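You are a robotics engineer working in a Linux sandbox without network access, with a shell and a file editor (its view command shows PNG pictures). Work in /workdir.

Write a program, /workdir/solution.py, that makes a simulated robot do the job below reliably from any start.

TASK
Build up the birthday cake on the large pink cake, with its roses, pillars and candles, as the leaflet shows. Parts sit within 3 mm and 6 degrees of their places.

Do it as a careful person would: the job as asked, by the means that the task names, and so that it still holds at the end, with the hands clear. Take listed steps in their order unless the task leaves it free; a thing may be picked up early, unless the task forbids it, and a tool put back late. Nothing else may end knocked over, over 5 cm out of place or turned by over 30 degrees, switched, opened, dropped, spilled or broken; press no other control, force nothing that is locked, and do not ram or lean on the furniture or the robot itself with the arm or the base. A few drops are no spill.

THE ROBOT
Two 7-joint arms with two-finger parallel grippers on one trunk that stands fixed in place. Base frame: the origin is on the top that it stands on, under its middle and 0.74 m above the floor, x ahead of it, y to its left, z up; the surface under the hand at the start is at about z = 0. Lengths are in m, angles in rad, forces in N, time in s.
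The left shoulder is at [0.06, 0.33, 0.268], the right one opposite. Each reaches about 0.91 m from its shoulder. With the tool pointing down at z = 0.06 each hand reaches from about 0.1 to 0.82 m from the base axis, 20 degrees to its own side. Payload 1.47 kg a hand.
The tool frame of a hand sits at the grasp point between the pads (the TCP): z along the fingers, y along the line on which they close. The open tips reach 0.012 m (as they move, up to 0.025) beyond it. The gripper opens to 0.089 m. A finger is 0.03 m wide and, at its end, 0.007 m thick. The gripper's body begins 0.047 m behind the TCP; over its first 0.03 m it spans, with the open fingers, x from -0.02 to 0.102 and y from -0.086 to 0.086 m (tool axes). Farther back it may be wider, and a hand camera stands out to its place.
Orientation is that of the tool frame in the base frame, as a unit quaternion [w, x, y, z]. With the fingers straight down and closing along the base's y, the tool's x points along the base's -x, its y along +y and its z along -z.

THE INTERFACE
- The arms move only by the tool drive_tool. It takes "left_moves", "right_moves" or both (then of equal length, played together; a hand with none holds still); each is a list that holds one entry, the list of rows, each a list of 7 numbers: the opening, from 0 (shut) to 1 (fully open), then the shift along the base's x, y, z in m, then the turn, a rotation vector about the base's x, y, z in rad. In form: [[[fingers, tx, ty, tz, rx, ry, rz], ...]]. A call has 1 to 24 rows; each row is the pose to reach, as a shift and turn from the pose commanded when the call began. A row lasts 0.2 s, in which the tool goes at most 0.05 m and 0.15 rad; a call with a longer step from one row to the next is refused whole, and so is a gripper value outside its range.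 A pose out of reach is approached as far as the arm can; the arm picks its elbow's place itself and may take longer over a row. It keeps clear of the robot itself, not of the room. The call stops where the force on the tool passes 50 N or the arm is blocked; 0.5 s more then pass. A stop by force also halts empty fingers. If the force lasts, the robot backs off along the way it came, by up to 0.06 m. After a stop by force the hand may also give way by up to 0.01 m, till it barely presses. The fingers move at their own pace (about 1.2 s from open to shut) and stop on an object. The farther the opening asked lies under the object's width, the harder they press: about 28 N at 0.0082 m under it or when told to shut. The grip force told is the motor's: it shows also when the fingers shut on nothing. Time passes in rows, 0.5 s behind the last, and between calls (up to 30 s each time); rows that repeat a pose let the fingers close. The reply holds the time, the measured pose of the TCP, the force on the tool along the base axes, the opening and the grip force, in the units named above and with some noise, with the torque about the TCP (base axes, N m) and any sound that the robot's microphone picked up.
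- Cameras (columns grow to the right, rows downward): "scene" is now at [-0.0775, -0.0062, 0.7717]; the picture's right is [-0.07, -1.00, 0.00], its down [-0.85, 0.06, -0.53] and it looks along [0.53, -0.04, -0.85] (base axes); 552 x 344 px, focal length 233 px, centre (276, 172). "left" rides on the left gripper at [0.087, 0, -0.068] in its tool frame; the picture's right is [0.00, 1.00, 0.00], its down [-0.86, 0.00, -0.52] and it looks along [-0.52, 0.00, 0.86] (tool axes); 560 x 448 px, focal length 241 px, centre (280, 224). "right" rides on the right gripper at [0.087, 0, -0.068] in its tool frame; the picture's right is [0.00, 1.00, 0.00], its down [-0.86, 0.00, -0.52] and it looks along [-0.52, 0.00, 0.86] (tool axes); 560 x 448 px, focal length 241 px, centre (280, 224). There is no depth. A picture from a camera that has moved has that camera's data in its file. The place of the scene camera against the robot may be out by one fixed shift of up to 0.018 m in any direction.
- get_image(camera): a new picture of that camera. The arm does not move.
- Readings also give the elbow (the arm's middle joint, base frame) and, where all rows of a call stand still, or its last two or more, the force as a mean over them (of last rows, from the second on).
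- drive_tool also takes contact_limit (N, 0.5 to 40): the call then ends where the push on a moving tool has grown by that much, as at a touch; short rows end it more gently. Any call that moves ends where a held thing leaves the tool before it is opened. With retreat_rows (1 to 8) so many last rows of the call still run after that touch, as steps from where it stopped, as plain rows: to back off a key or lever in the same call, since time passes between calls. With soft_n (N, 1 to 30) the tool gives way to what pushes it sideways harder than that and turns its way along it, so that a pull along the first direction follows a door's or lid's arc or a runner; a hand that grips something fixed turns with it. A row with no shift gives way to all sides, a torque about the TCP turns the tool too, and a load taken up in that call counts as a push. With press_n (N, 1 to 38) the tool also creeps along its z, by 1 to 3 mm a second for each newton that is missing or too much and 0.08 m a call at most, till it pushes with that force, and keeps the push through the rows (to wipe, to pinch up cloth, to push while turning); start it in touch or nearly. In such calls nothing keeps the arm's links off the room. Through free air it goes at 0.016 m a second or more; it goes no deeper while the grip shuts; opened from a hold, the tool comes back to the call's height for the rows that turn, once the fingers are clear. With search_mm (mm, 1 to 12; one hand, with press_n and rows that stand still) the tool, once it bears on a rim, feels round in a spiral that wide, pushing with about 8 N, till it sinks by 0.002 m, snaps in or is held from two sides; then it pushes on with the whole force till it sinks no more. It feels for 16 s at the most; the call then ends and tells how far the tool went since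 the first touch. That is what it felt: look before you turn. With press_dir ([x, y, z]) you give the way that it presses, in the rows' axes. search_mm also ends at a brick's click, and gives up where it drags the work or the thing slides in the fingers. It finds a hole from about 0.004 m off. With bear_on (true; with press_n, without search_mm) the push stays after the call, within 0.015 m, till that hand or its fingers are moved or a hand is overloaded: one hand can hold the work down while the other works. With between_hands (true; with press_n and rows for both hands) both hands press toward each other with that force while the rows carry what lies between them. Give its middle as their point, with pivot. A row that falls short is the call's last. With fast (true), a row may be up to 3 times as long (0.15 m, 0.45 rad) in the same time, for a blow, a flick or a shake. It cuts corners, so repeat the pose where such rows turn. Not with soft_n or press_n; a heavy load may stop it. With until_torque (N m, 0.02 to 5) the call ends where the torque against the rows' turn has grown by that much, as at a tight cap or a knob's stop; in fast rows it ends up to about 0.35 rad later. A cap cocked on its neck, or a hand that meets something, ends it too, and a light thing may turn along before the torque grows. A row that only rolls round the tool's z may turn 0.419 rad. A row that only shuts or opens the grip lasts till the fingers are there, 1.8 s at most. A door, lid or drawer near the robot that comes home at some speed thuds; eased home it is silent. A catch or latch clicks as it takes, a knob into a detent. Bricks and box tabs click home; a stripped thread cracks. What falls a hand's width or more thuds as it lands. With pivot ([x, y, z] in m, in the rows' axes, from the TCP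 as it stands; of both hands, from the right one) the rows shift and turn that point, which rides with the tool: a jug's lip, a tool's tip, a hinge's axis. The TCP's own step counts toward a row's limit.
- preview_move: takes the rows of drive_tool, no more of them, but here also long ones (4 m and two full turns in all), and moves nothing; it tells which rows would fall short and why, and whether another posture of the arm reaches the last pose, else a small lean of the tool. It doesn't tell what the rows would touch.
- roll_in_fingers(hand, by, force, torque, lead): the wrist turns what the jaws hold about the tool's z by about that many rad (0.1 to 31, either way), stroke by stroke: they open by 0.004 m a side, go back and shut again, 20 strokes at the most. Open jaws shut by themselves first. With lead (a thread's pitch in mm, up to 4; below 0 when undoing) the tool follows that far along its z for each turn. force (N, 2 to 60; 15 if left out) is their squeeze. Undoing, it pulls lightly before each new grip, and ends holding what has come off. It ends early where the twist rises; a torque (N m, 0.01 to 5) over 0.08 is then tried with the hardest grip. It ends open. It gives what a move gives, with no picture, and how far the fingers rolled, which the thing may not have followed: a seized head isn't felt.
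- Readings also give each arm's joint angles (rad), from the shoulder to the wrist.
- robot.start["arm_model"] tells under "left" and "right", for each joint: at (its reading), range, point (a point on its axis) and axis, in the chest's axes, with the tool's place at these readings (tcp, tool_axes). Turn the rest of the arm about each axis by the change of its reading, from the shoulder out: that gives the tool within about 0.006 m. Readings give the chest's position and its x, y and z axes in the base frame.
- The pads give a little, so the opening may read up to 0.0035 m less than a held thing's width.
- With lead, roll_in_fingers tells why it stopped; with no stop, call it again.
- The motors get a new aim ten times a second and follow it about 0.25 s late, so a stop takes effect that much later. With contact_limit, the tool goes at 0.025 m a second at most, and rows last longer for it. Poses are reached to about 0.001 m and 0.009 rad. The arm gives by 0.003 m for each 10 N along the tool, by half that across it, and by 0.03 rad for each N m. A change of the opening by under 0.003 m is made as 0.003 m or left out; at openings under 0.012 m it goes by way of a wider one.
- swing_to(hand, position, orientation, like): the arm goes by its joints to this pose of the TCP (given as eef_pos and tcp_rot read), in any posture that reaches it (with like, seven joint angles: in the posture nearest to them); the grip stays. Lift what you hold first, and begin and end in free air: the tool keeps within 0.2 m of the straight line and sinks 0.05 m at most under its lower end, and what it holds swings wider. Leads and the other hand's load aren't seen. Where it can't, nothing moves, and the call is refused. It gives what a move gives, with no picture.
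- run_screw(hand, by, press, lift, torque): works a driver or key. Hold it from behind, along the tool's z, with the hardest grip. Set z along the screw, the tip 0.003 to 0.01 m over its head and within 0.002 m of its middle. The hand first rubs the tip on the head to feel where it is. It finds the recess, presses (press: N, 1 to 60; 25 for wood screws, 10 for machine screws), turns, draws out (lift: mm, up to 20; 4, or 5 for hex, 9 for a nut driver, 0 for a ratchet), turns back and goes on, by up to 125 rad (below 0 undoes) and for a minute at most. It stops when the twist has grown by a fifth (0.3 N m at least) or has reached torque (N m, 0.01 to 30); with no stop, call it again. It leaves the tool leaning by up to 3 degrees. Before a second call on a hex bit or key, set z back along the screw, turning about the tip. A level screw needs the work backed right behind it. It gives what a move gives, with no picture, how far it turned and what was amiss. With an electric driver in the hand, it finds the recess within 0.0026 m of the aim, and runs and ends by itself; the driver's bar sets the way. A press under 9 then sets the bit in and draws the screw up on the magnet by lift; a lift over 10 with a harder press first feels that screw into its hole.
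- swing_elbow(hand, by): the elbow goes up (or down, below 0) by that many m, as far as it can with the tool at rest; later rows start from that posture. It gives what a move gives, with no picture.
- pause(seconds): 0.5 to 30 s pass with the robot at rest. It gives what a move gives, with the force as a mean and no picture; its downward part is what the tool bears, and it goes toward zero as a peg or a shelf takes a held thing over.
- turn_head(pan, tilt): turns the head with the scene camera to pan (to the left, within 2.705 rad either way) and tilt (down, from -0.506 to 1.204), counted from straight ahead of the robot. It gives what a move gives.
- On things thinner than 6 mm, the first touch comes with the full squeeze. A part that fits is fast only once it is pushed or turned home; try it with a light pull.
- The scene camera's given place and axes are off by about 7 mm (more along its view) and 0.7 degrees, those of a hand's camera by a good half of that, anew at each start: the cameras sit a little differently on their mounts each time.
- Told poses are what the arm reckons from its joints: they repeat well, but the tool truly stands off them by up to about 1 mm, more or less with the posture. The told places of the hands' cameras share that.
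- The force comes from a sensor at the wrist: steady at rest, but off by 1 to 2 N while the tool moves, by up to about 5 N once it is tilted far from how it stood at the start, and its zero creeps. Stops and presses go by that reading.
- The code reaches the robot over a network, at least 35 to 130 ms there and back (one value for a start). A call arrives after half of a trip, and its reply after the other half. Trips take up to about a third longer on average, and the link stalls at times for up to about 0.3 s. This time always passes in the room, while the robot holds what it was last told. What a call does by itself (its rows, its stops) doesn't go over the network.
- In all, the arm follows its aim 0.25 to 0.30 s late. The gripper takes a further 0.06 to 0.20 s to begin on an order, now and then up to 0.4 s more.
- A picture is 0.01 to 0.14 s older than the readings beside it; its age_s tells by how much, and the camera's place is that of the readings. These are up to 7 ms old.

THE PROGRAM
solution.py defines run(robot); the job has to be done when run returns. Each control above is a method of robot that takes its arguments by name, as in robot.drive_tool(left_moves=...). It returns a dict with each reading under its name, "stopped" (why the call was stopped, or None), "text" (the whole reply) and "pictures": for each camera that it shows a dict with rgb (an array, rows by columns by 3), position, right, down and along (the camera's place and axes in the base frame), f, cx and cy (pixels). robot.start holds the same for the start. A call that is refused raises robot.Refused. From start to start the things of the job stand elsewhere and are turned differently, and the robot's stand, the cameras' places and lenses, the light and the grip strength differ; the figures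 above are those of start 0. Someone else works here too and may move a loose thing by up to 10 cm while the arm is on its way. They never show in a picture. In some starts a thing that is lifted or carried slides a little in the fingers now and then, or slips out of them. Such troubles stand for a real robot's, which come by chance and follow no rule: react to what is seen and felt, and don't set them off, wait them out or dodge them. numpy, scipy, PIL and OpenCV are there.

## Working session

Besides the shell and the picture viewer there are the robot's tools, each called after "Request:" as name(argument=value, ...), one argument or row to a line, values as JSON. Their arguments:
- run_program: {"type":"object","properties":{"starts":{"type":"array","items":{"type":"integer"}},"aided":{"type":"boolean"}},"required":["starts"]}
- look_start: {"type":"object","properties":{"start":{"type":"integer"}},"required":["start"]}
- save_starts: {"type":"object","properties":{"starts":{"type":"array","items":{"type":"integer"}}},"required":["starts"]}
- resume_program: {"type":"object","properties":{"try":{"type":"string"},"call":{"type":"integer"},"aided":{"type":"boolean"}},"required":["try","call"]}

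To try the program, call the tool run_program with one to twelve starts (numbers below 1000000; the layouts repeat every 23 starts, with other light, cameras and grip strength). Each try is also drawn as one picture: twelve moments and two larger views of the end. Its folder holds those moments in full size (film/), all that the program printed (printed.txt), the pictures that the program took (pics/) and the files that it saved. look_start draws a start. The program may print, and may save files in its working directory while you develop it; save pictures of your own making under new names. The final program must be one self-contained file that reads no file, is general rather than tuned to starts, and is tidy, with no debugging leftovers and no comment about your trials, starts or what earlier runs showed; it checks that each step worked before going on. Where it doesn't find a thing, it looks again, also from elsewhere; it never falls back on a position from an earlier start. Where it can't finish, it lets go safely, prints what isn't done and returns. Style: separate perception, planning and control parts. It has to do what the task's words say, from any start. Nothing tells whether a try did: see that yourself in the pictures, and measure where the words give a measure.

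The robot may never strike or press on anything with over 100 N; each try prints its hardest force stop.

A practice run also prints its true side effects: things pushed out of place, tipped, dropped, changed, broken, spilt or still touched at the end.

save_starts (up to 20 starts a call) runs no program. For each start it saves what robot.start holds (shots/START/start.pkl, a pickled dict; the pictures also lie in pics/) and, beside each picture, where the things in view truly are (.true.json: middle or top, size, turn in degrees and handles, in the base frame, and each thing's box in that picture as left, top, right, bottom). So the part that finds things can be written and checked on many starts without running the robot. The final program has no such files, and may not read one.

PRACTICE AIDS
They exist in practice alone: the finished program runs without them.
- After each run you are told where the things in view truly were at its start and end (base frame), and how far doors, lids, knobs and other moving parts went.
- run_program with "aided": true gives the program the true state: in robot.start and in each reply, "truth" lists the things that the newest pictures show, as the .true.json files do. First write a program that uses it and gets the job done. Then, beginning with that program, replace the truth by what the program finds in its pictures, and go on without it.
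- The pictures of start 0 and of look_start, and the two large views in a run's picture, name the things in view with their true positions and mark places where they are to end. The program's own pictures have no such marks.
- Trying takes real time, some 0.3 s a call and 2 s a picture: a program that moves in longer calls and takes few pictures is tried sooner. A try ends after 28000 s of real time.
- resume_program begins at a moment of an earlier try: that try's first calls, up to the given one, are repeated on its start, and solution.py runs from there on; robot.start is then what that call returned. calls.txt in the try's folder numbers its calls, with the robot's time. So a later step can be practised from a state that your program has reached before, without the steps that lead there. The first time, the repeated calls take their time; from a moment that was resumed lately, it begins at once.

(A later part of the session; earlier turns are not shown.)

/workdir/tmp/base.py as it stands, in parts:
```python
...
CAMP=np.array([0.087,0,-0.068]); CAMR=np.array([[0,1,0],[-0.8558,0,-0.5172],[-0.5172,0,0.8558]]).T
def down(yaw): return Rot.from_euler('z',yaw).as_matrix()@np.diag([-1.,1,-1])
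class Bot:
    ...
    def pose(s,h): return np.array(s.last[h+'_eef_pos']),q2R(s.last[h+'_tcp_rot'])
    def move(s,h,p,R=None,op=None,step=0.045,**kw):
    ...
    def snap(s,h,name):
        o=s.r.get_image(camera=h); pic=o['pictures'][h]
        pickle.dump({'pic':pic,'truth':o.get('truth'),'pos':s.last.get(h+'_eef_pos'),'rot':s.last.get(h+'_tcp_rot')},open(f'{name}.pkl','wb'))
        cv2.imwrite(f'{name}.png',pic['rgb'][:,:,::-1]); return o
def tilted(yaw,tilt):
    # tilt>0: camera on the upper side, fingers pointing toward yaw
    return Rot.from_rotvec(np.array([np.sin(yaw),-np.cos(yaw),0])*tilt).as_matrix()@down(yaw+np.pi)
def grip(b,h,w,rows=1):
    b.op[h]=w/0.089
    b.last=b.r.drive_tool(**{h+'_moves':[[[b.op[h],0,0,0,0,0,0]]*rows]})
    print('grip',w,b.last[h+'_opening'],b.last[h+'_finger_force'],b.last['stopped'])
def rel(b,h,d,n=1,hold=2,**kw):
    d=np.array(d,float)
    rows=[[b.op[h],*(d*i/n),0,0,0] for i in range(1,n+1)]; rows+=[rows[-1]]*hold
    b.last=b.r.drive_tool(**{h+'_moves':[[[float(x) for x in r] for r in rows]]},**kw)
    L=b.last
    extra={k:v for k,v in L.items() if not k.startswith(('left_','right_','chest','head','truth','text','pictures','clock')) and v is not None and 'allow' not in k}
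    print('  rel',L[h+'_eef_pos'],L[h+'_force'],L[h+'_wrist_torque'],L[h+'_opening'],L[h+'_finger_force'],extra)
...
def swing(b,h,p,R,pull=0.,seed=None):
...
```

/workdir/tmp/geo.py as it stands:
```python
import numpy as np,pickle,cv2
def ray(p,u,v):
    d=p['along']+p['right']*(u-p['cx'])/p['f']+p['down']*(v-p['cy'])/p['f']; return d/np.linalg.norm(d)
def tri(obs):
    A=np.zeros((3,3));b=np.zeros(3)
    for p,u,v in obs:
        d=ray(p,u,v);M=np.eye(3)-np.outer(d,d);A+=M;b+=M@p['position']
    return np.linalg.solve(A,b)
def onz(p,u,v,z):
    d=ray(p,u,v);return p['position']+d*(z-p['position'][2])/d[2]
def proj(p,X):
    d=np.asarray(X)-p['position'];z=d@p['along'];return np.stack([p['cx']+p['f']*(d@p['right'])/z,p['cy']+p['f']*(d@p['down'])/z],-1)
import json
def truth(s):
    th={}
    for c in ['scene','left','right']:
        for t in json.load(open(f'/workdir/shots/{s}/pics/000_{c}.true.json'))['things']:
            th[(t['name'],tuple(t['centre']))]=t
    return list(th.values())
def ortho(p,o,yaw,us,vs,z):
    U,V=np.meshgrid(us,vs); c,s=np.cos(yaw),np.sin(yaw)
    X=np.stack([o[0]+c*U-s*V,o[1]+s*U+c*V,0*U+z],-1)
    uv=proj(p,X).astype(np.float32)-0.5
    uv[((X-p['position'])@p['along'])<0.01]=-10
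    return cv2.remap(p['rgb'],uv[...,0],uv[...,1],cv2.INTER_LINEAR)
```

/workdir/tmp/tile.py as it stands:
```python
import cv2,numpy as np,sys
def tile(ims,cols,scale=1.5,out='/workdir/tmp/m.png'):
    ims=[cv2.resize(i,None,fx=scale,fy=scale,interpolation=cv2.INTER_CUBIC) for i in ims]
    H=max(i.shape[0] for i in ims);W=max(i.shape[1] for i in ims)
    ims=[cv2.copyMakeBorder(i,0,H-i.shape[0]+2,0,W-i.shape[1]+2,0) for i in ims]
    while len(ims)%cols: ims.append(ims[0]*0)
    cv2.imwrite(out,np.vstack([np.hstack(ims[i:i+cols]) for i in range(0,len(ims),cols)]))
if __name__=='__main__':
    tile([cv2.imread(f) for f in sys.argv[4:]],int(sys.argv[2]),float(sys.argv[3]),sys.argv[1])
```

View /workdir/tmp/m.png

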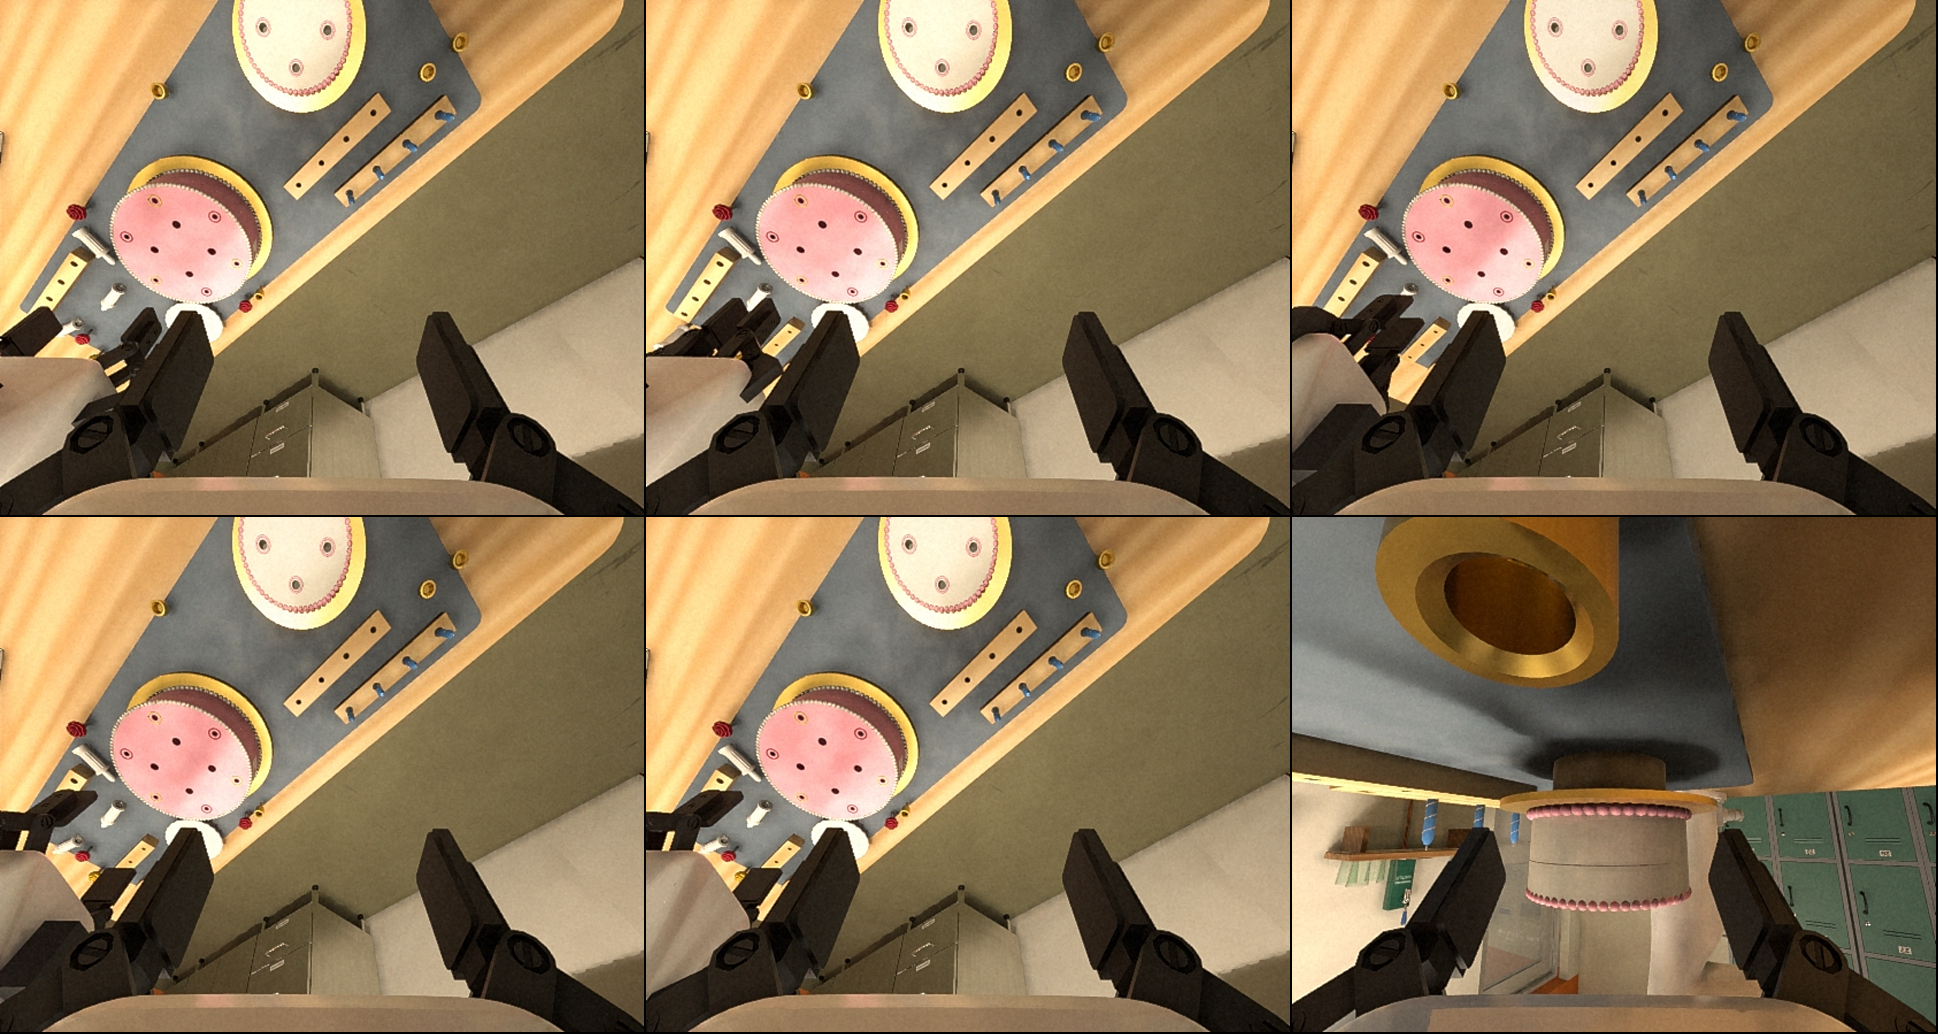

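View /workdir/tmp/m2.png

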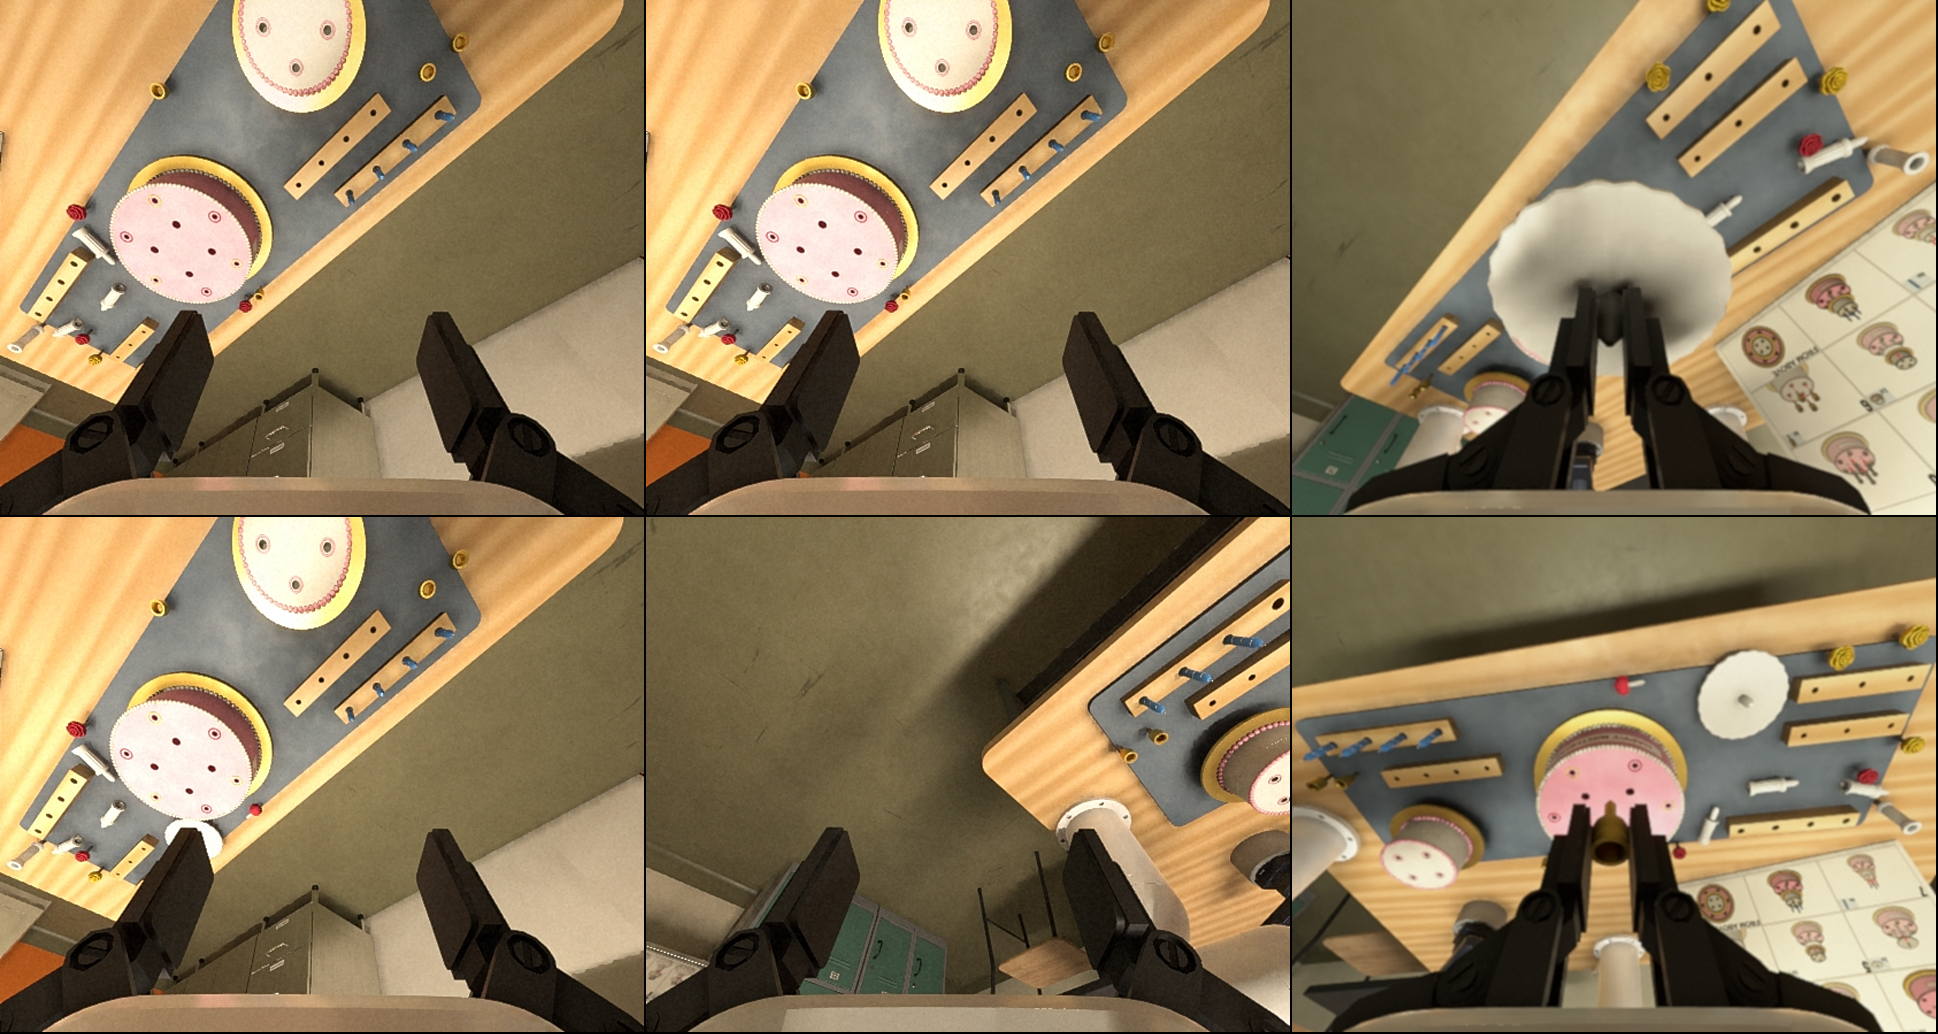

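```bash
cd /workdir; cat tmp/kin.py tmp/base.py > solution.py; cat >> solution.py <<'E'
def run(robot):
    b=Bot(robot)
    swing(b,'left',[0.45,0.3,0.3],down(np.pi))
    swing(b,'left',[0.45,0.25,0.26],tilted(-np.pi/2,1.75))
    b.move('left',[0.45,0.25,0.24],tilted(-np.pi/2,2.05))
    cam=b.pose('left')[0]+b.pose('left')[1]@CAMP
    swing(b,'right',[0.45,-0.0,0.22],down(np.pi))
    b.snap('left','g_side')
    grip(b,'right',0.022)
    b.snap('left','g_side2')
    swing(b,'right',[0.45,-0.0,0.22],down(np.pi/2))
    b.snap('left','g_back')
    grip(b,'right',0.089)
    b.snap('left','g_back2')
    p=[0.662,-0.074]
    swing(b,'right',[*p,0.2],down(np.pi))
    b.move('right',[*p,0.049+0.008],down(np.pi),op=0.4)
    grip(b,'right',0.0)
    rel(b,'right',[0,0,0.25],6)
    b.move('right',cam+[0,-0.16,0.035],down(np.pi))
    b.snap('left','plate_side')
    b.move('right',cam+[0,-0.16,0.12],down(np.pi))
    b.snap('left','plate_under')
    b.move('right',[*p,0.25],down(np.pi))
    b.move('right',[*p,0.049+0.009],down(np.pi))
    grip(b,'right',0.04)
    rel(b,'right',[0,0,0.25],6)
    for name,p,top in [('holder',[0.264,-0.017],0.043),('candle',[0.392,0.219],0.067)]:
        if name=='candle':
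            b.move('left',[0.45,0.45,0.34],tilted(-np.pi/2,1.5))
        swing(b,'right',[*p,0.3],down(-np.pi*0.75))
        b.move('right',[*p,top+0.04],down(-np.pi*0.75),op=0.4)
        b.move('right',[*p,top+0.011],down(-np.pi*0.75))
        b.snap('right',name+'_pre')
        grip(b,'right',0.0)
        rel(b,'right',[0,0,0.01],1)
        rel(b,'right',[0,0,0.24],6)
        b.snap('right',name+'_held')
        swing(b,'right',[0.45,-0.1,0.33],down(np.pi/2))
        if name=='candle': b.move('left',[0.45,0.25,0.24],tilted(-np.pi/2,2.05))
        b.move('right',cam+[0,-0.11,0.04],down(np.pi/2))
        b.snap('left',name+'_side')
        b.move('right',[0.45,-0.1,0.33],down(np.pi/2))
        if name=='holder':
            swing(b,'right',[*p,0.3],down(-np.pi*0.75))
            b.move('right',[*p,top+0.03],down(-np.pi*0.75))
            b.move('right',[*p,top+0.012],down(-np.pi*0.75))
            grip(b,'right',0.035)
            rel(b,'right',[0,0,0.24],6)
E
```

```text
(no output)
```

Request:
run_program(
  starts=[0],
)

```text
start 0: the program ran to its end; ended at 92 s after 54 calls; force stops 0; side effects: cake candle pin is still touched; picture: runs/009_start0/film.png
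truly, at the start (base frame, m): large pink cake middle [0.456, -0.016, 0.049], turned 134.0 degrees; spiked cake pillar middle [0.681, -0.339, 0.021], turned 29.0 degrees; spiked cake pillar middle [0.679, -0.394, 0.036], turned 171.0 degrees; spiked cake pillar middle [0.6, -0.216, 0.021], turned -135.0 degrees; spiked cake pillar middle [0.489, -0.196, 0.021], turned -62.0 degrees; red sugar rose middle [0.602, 0.039, 0.029], turned -90.0 degrees; yellow sugar rose middle [0.756, -0.119, 0.029], turned -81.0 degrees; red sugar rose middle [0.691, -0.298, 0.029], turned -112.0 degrees; yellow sugar rose middle [0.753, -0.299, 0.029], turned -87.0 degrees; red sugar rose middle [0.42, -0.187, 0.029], turned -119.0 degrees; yellow sugar rose middle [0.82, -0.173, 0.019], turned 124.0 degrees; separator plate middle [0.662, -0.074, 0.03], turned 43.0 degrees; small white cake middle [0.213, 0.153, 0.066], turned 134.0 degrees; gold candle holder middle [0.575, 0.068, 0.027], turned 122.0 degrees; blue twist candle middle [0.392, 0.219, 0.039], turned 134.0 degrees; gold candle holder middle [0.264, -0.017, 0.027], turned -87.0 degrees
truly, at the end (base frame, m): large pink cake middle [0.456, -0.016, 0.049], turned 134.0 degrees; spiked cake pillar middle [0.681, -0.339, 0.021], turned 29.0 degrees; spiked cake pillar middle [0.679, -0.394, 0.036], turned 171.0 degrees; spiked cake pillar middle [0.6, -0.216, 0.021], turned -135.0 degrees; spiked cake pillar middle [0.489, -0.196, 0.021], turned -62.0 degrees; red sugar rose middle [0.602, 0.039, 0.029], turned -90.0 degrees; yellow sugar rose middle [0.756, -0.119, 0.029], turned -81.0 degrees; red sugar rose middle [0.691, -0.298, 0.029], turned -112.0 degrees; red sugar rose middle [0.42, -0.187, 0.029], turned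 -119.0 degrees; yellow sugar rose middle [0.82, -0.173, 0.019], turned 124.0 degrees; separator plate middle [0.662, -0.074, 0.03], turned 44.0 degrees; small white cake middle [0.213, 0.153, 0.066], turned 134.0 degrees; gold candle holder middle [0.575, 0.068, 0.027], turned 122.0 degrees; blue twist candle middle [0.45, -0.099, 0.29], turned -2.0 degrees; gold candle holder middle [0.265, -0.018, 0.027], turned -87.0 degrees; gold candle holder middle [0.216, 0.329, 0.027], turned -24.0 degrees
2, 0.01, 1.306, 0.199] err [-0.6  0.3  0. ] 0.004 None 2.7
move right [ 0.264 -0.017  0.083] err [ 0.4 -0.7  0. ] 0.006 None [0.923, -0.054, 0.068, 2.574, 0.007, 0.628, 0.201]
move right [ 0.264 -0.017  0.054] err [ 0.1  0.6 -0.2] 0.002 None [0.92, 0.03, 0.073, 2.592, -0.003, 0.524, 0.211]
grip 0.0 0.0168 28.0 None
  rel [0.264, -0.0166, 0.0638] [-0.1, 0.0, 0.0] [0.0, -0.02, 0.0] 0.0168 27.7 {}
  rel [0.2639, -0.0164, 0.304] [-0.1, -0.2, 0.2] [0.03, -0.01, 0.0] 0.0168 27.8 {}
swing right [ 0.53 -0.09  0.    1.85  0.    1.38  2.1 ] got [0.494, -0.087, 0.038, 1.845, 0.002, 1.388, 2.1] err [-0.1 -0.4 -0.3] 0.006 None 3.2
move right [0.45  0.24  0.326] err [ -1.3 -49.4  -0.2] 0.008 None [0.904, 0.953, 0.152, 0.312, -0.131, 1.873, 2.525]
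move right [ 0.45 -0.1   0.33] err [-0.3 -0.6 -0.6] 0.004 None [0.522, -0.094, 0.01, 1.854, 0.0, 1.381, 2.105]
swing right [ 0.99 -0.36 -0.    2.19  0.    1.31  0.21] got [0.979, -0.356, 0.01, 2.189, 0.003, 1.311, 0.202] err [ 0.2 -0.6 -0.1] 0.004 None 3.0
move right [ 0.264 -0.017  0.073] err [-1.1  0.3  0. ] 0.004 None [0.946, -0.031, 0.052, 2.587, -0.003, 0.585, 0.215]
move right [ 0.264 -0.017  0.055] err [ 0.4  0.5 -0.8] 0.003 None [0.941, 0.024, 0.052, 2.597, 0.0, 0.515, 0.208]
grip 0.035 0.0348 0.0 None
  rel [0.2649, -0.0166, 0.2945] [-0.3, 0.0, 0.2] [-0.01, -0.05, 0.0] 0.0348 0.1 {}
move left [0.45 0.45 0.34] err [-1.   0.7 -0.1] 0.008 None [-0.705, 0.393, -0.147, 1.714, 1.021, 2.241, -2.351]
swing right [ 1.03  0.68 -0.    0.88  0.    1.59  0.24] got [0.993, 0.681, 0.066, 0.871, -0.04, 1.593, 0.258] err [ 0.  -0.1 -0.2] 0.004 None 2.4
move right [0.392 0.219 0.107] err [-0.3  0.1 -0.8] 0.004 None [1.007, 0.703, 0.028, 1.395, -0.023, 1.04, 0.255]
move right [0.392 0.219 0.078] err [0.3 0.5 1.5] 0.003 None [1.004, 0.744, 0.031, 1.403, -0.023, 0.997, 0.253]
grip 0.0 0.0088 28.1 None
  rel [0.3918, 0.2187, 0.0892] [-0.1, 0.2, 0.4] [-0.03, -0.02, 0.01] 0.0088 28.0 {}
  rel [0.3921, 0.219, 0.3292] [-0.2, 0.0, 0.5] [0.0, -0.04, 0.01] 0.0088 27.5 {}
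swing right [ 0.53 -0.09  0.    1.85  0.    1.38  2.1 ] got [0.604, -0.089, -0.068, 1.848, -0.005, 1.384, 2.11] err [-0.2  0.1 -0.6] 0.003 None 3.1
move left [0.45 0.25 0.24] err [-0.3 -0.8 -0.2] 0.005 None [-0.499, 0.593, 0.061, 2.194, 1.318, 2.145, -2.745]
move right [0.45  0.24  0.326] err [ -0.5 -51.5  -0. ] 0.0 None [0.897, 0.925, 0.145, 0.363, -0.12, 1.857, 2.522]
move right [ 0.45 -0.1   0.33] err [0.1 0.3 0.5] 0.003 None [0.565, -0.089, -0.03, 1.845, -0.002, 1.386, 2.105]
```

```bash
cd /workdir/runs/009_start0; cut -c1-200 printed.txt | head -12;  python3 ../../tmp/tile.py /workdir/tmp/m.png 2 1.7 g_side.png g_side2.png g_back.png g_back2.png ;  python3 ../../tmp/tile.py /workdir/tmp/m2.png 2 1.7 plate_side.png plate_under.png holder_side.png candle_side.png
```

```text
swing left [ 0.08 -0.3  -0.    2.14 -0.    1.3   0.08] got [0.101, -0.297, -0.021, 2.138, -0.005, 1.304, 0.08] err [-0.7 -0.1 -0.2] 0.003 None 3.6
swing left [-0.46  0.33 -0.    2.25  1.27  1.96 -2.6 ] got [-0.471, 0.33, 0.01, 2.25, 1.264, 1.963, -2.597] err [ 0.   0.3 -0.2] 0.003 None 3.9
move left [0.45 0.25 0.24] err [ 0.3 -0.3  0.3] 0.004 None [-0.506, 0.59, 0.066, 2.196, 1.318, 2.14, -2.744]
swing right [ 0.7   0.14 -0.    1.89  0.    1.11  0.7 ] got [0.778, 0.143, -0.082, 1.892, 0.014, 1.107, 0.696] err [ 0.1 -0.1 -0.3] 0.006 None 4.4
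grip 0.022 0.0216 0.1 None
swing right [ 0.7   0.14 -0.    1.89  0.    1.11  2.27] got [0.731, 0.141, -0.03, 1.892, 0.002, 1.107, 2.272] err [-0.6  0.1  0. ] 0.002 None 2.7
grip 0.089 0.0888 0.0 None
swing right [ 0.4   0.69 -0.    1.14  0.    1.31  0.4 ] got [0.387, 0.695, 0.023, 1.136, -0.016, 1.314, 0.408] err [ 0.3 -0.3 -0.1] 0.002 None 3.3
move right [ 0.662 -0.074  0.057] err [0.2 0.4 1.7] 0.004 None [0.387, 0.819, 0.021, 1.339, -0.021, 0.983, 0.414]
grip 0.0 0.0116 28.3 None
  rel [0.6621, -0.0741, 0.3074] [0.0, 0.2, -0.7] [-0.02, 0.0, 0.0] 0.0116 27.7 {}
move right [0.45  0.19  0.321] err [-1.   0.7 -0.4] 0.002 None [0.901, 0.843, 0.094, 0.531, -0.072, 1.77, 0.949]
```

View /workdir/tmp/m.png

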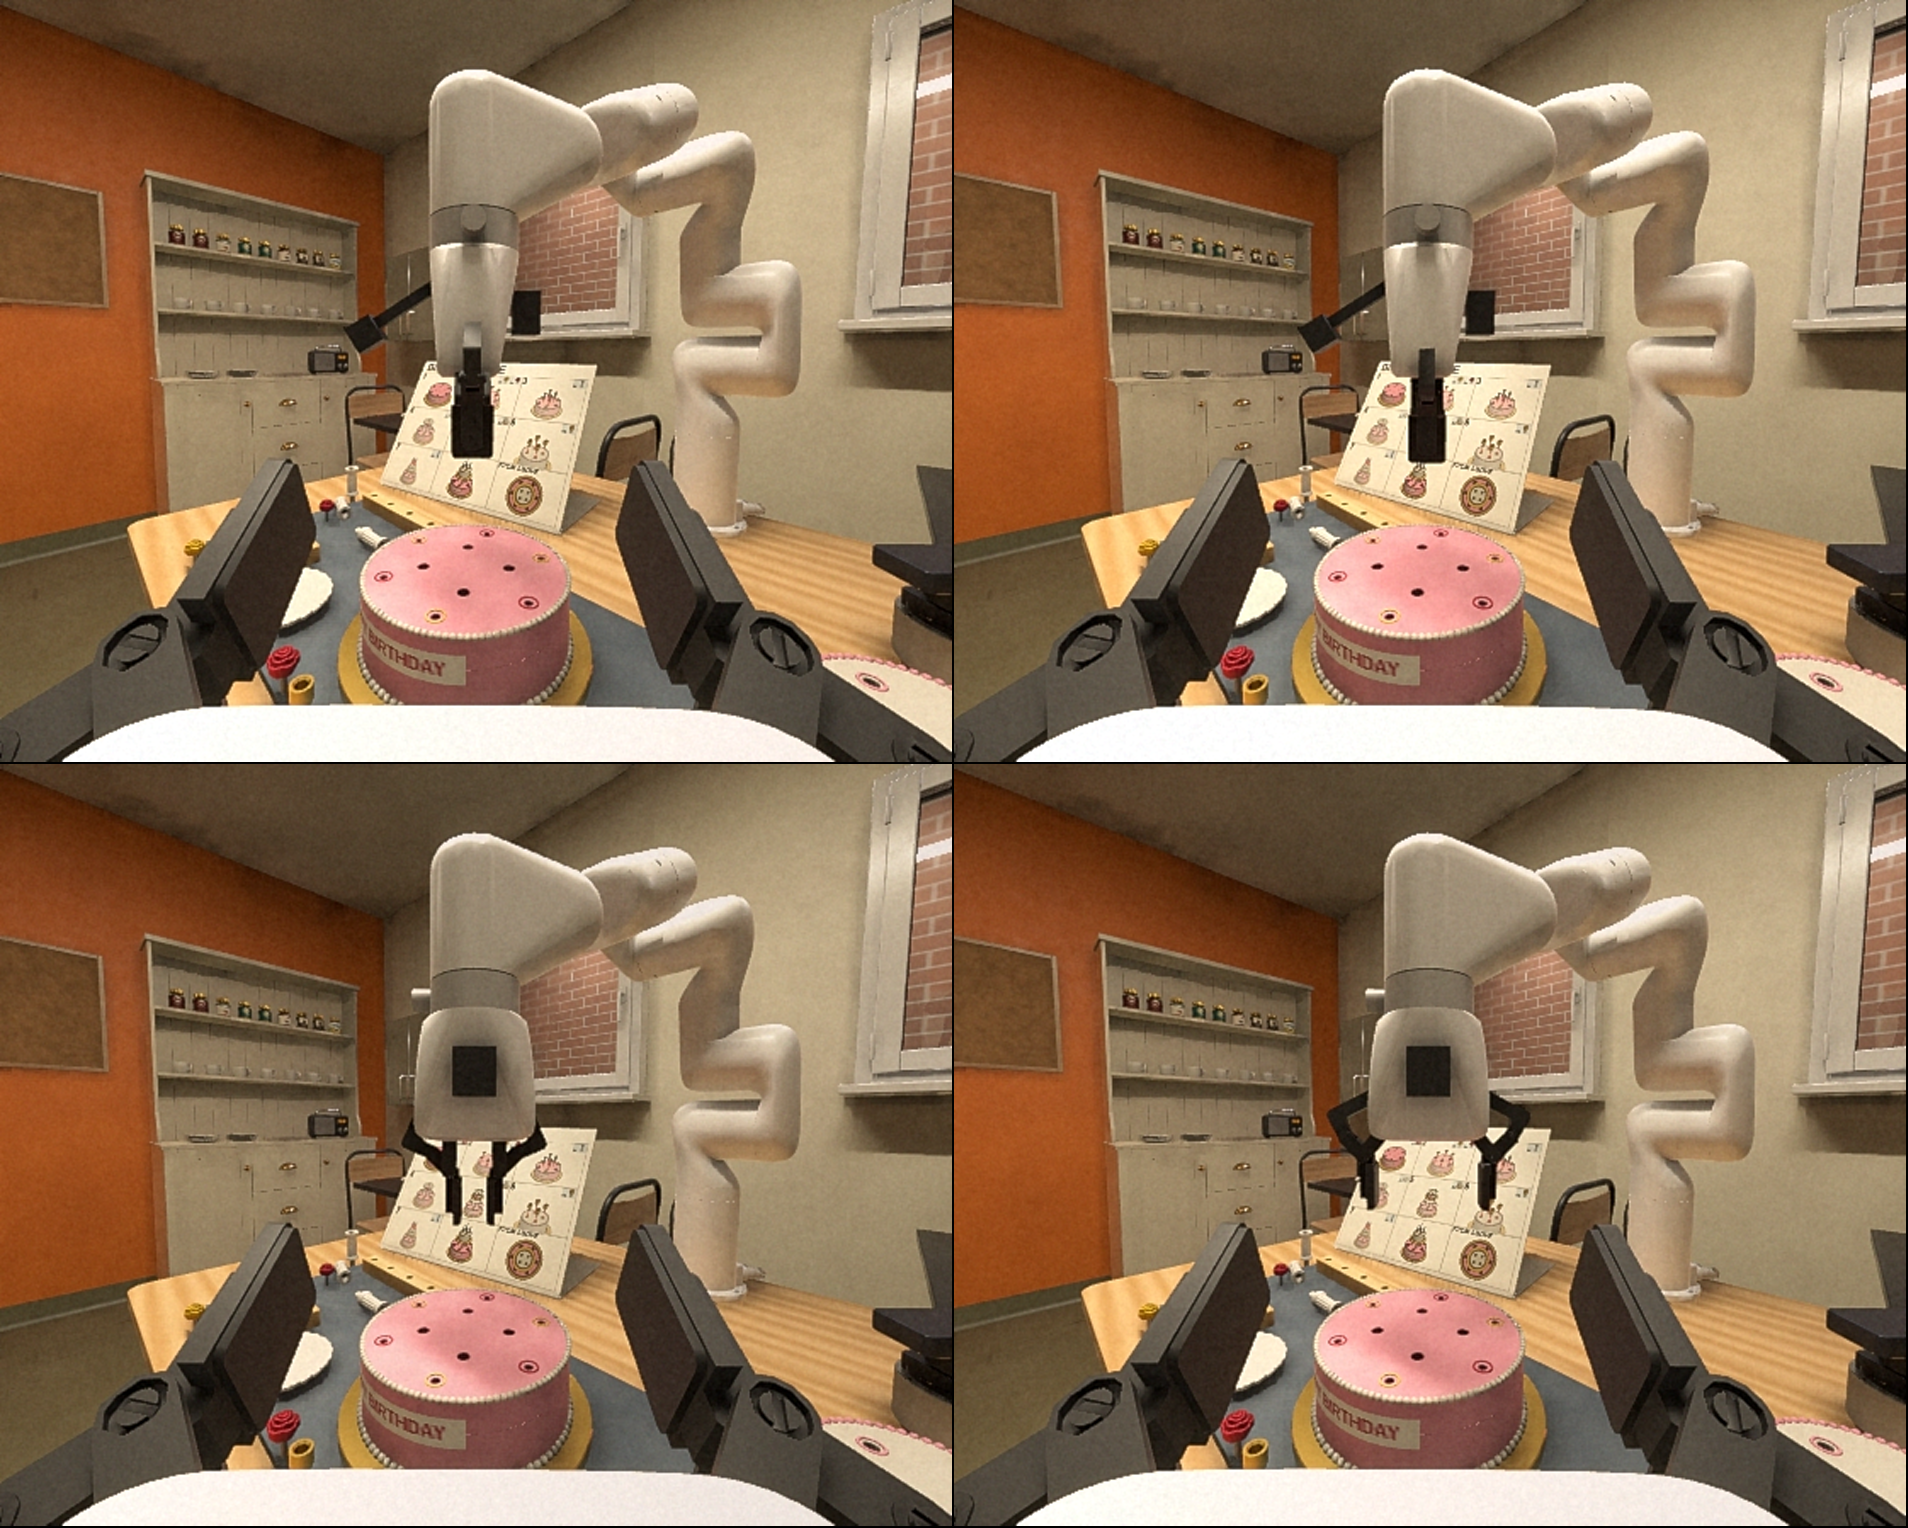

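View /workdir/tmp/m2.png

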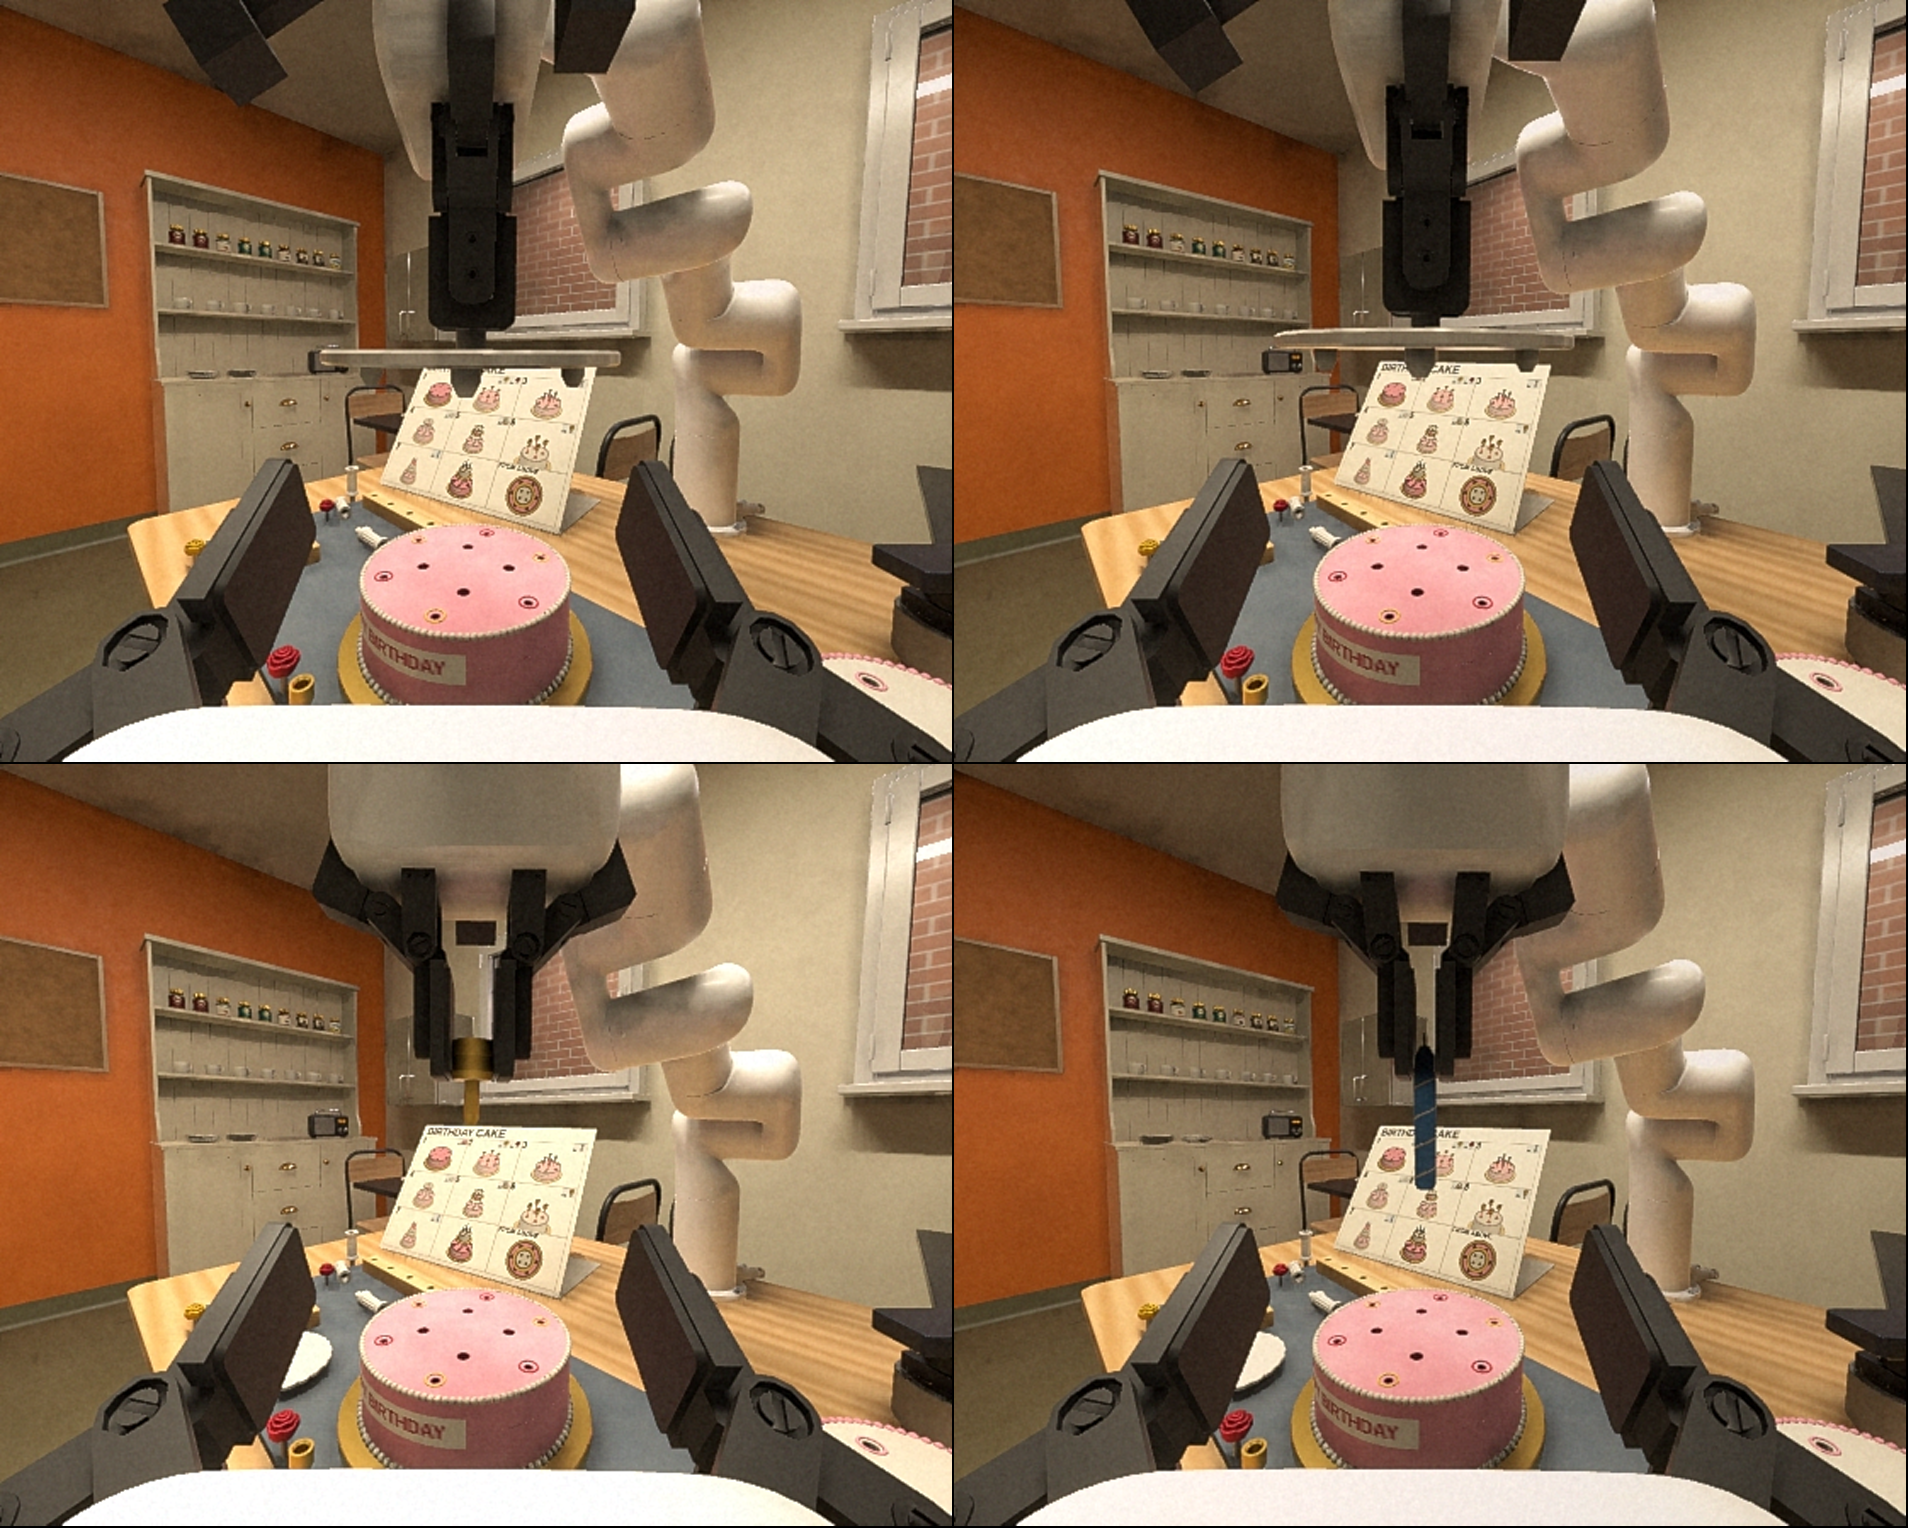

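```bash
cd /workdir; cat > tmp/planeview.py <<'E'
import sys;sys.path.insert(0,'/workdir/tmp')
from geo import *
from tile import tile
def pv(f,o,xr,zr,res,grid):
    p=pickle.load(open(f,'rb'))['pic']
    xs=np.arange(*xr,res);zs=np.arange(zr[1],zr[0],-res)
    U,V=np.meshgrid(xs,zs);X=np.stack([o[0]+U,o[1]+0*U,o[2]+V],-1)
    uv=proj(p,X).astype(np.float32)-0.5
    im=cv2.remap(p['rgb'],uv[...,0],uv[...,1],cv2.INTER_CUBIC)[:,:,::-1]
    im=(255*(im/255.)**0.6).astype(np.uint8).copy()
    for k in range(int(np.ceil(xr[0]/grid)),int(xr[1]/grid)+1):
        c=int((k*grid-xr[0])/res); im[::3,min(c,im.shape[1]-1)]=(0,255,0); cv2.putText(im,str(round(k*grid*1000)),(c,12),0,0.35,(0,0,255),1)
    for k in range(int(np.ceil(zr[0]/grid)),int(zr[1]/grid)+1):
        r=int((zr[1]-k*grid)/res); im[min(r,im.shape[0]-1),::3]=(0,255,0); cv2.putText(im,str(round(-k*grid*1000)),(0,r),0,0.35,(0,0,255),1)
    return im
if __name__=='__main__':
    d='/workdir/runs/009_start0/'
    tile([pv(d+n+'.pkl',(0.45,0,0.22),(-0.16,0.12),(-0.04,0.33),0.00045,0.02) for n in ['g_side2','g_back','g_back2']],3,1)
    ims=[pv(d+'plate_side.pkl',(0.449,0.1907,0.3206),(-0.07,0.07),(-0.06,0.02),0.0002,0.01),
      pv(d+'holder_side.pkl',(0.4487,0.1906,0.326),(-0.03,0.03),(-0.08,0.0),0.0001,0.005),
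      pv(d+'candle_side.pkl',(0.4495,0.1885,0.326),(-0.03,0.03),(-0.08,0.0),0.0001,0.005),
      pv('/workdir/runs/007_start0/rose_side.pkl',(0.45,0.1324,0.3536),(-0.03,0.03),(-0.08,0.0),0.0001,0.005),
      pv('/workdir/runs/007_start0/pillar_side.pkl',(0.4505,0.1325,0.3532),(-0.03,0.03),(-0.09,0.0),0.0001,0.005)]
    tile(ims,3,1,'/workdir/tmp/m2.png')
E
python3 tmp/planeview.py
```

```text
(no output)
```

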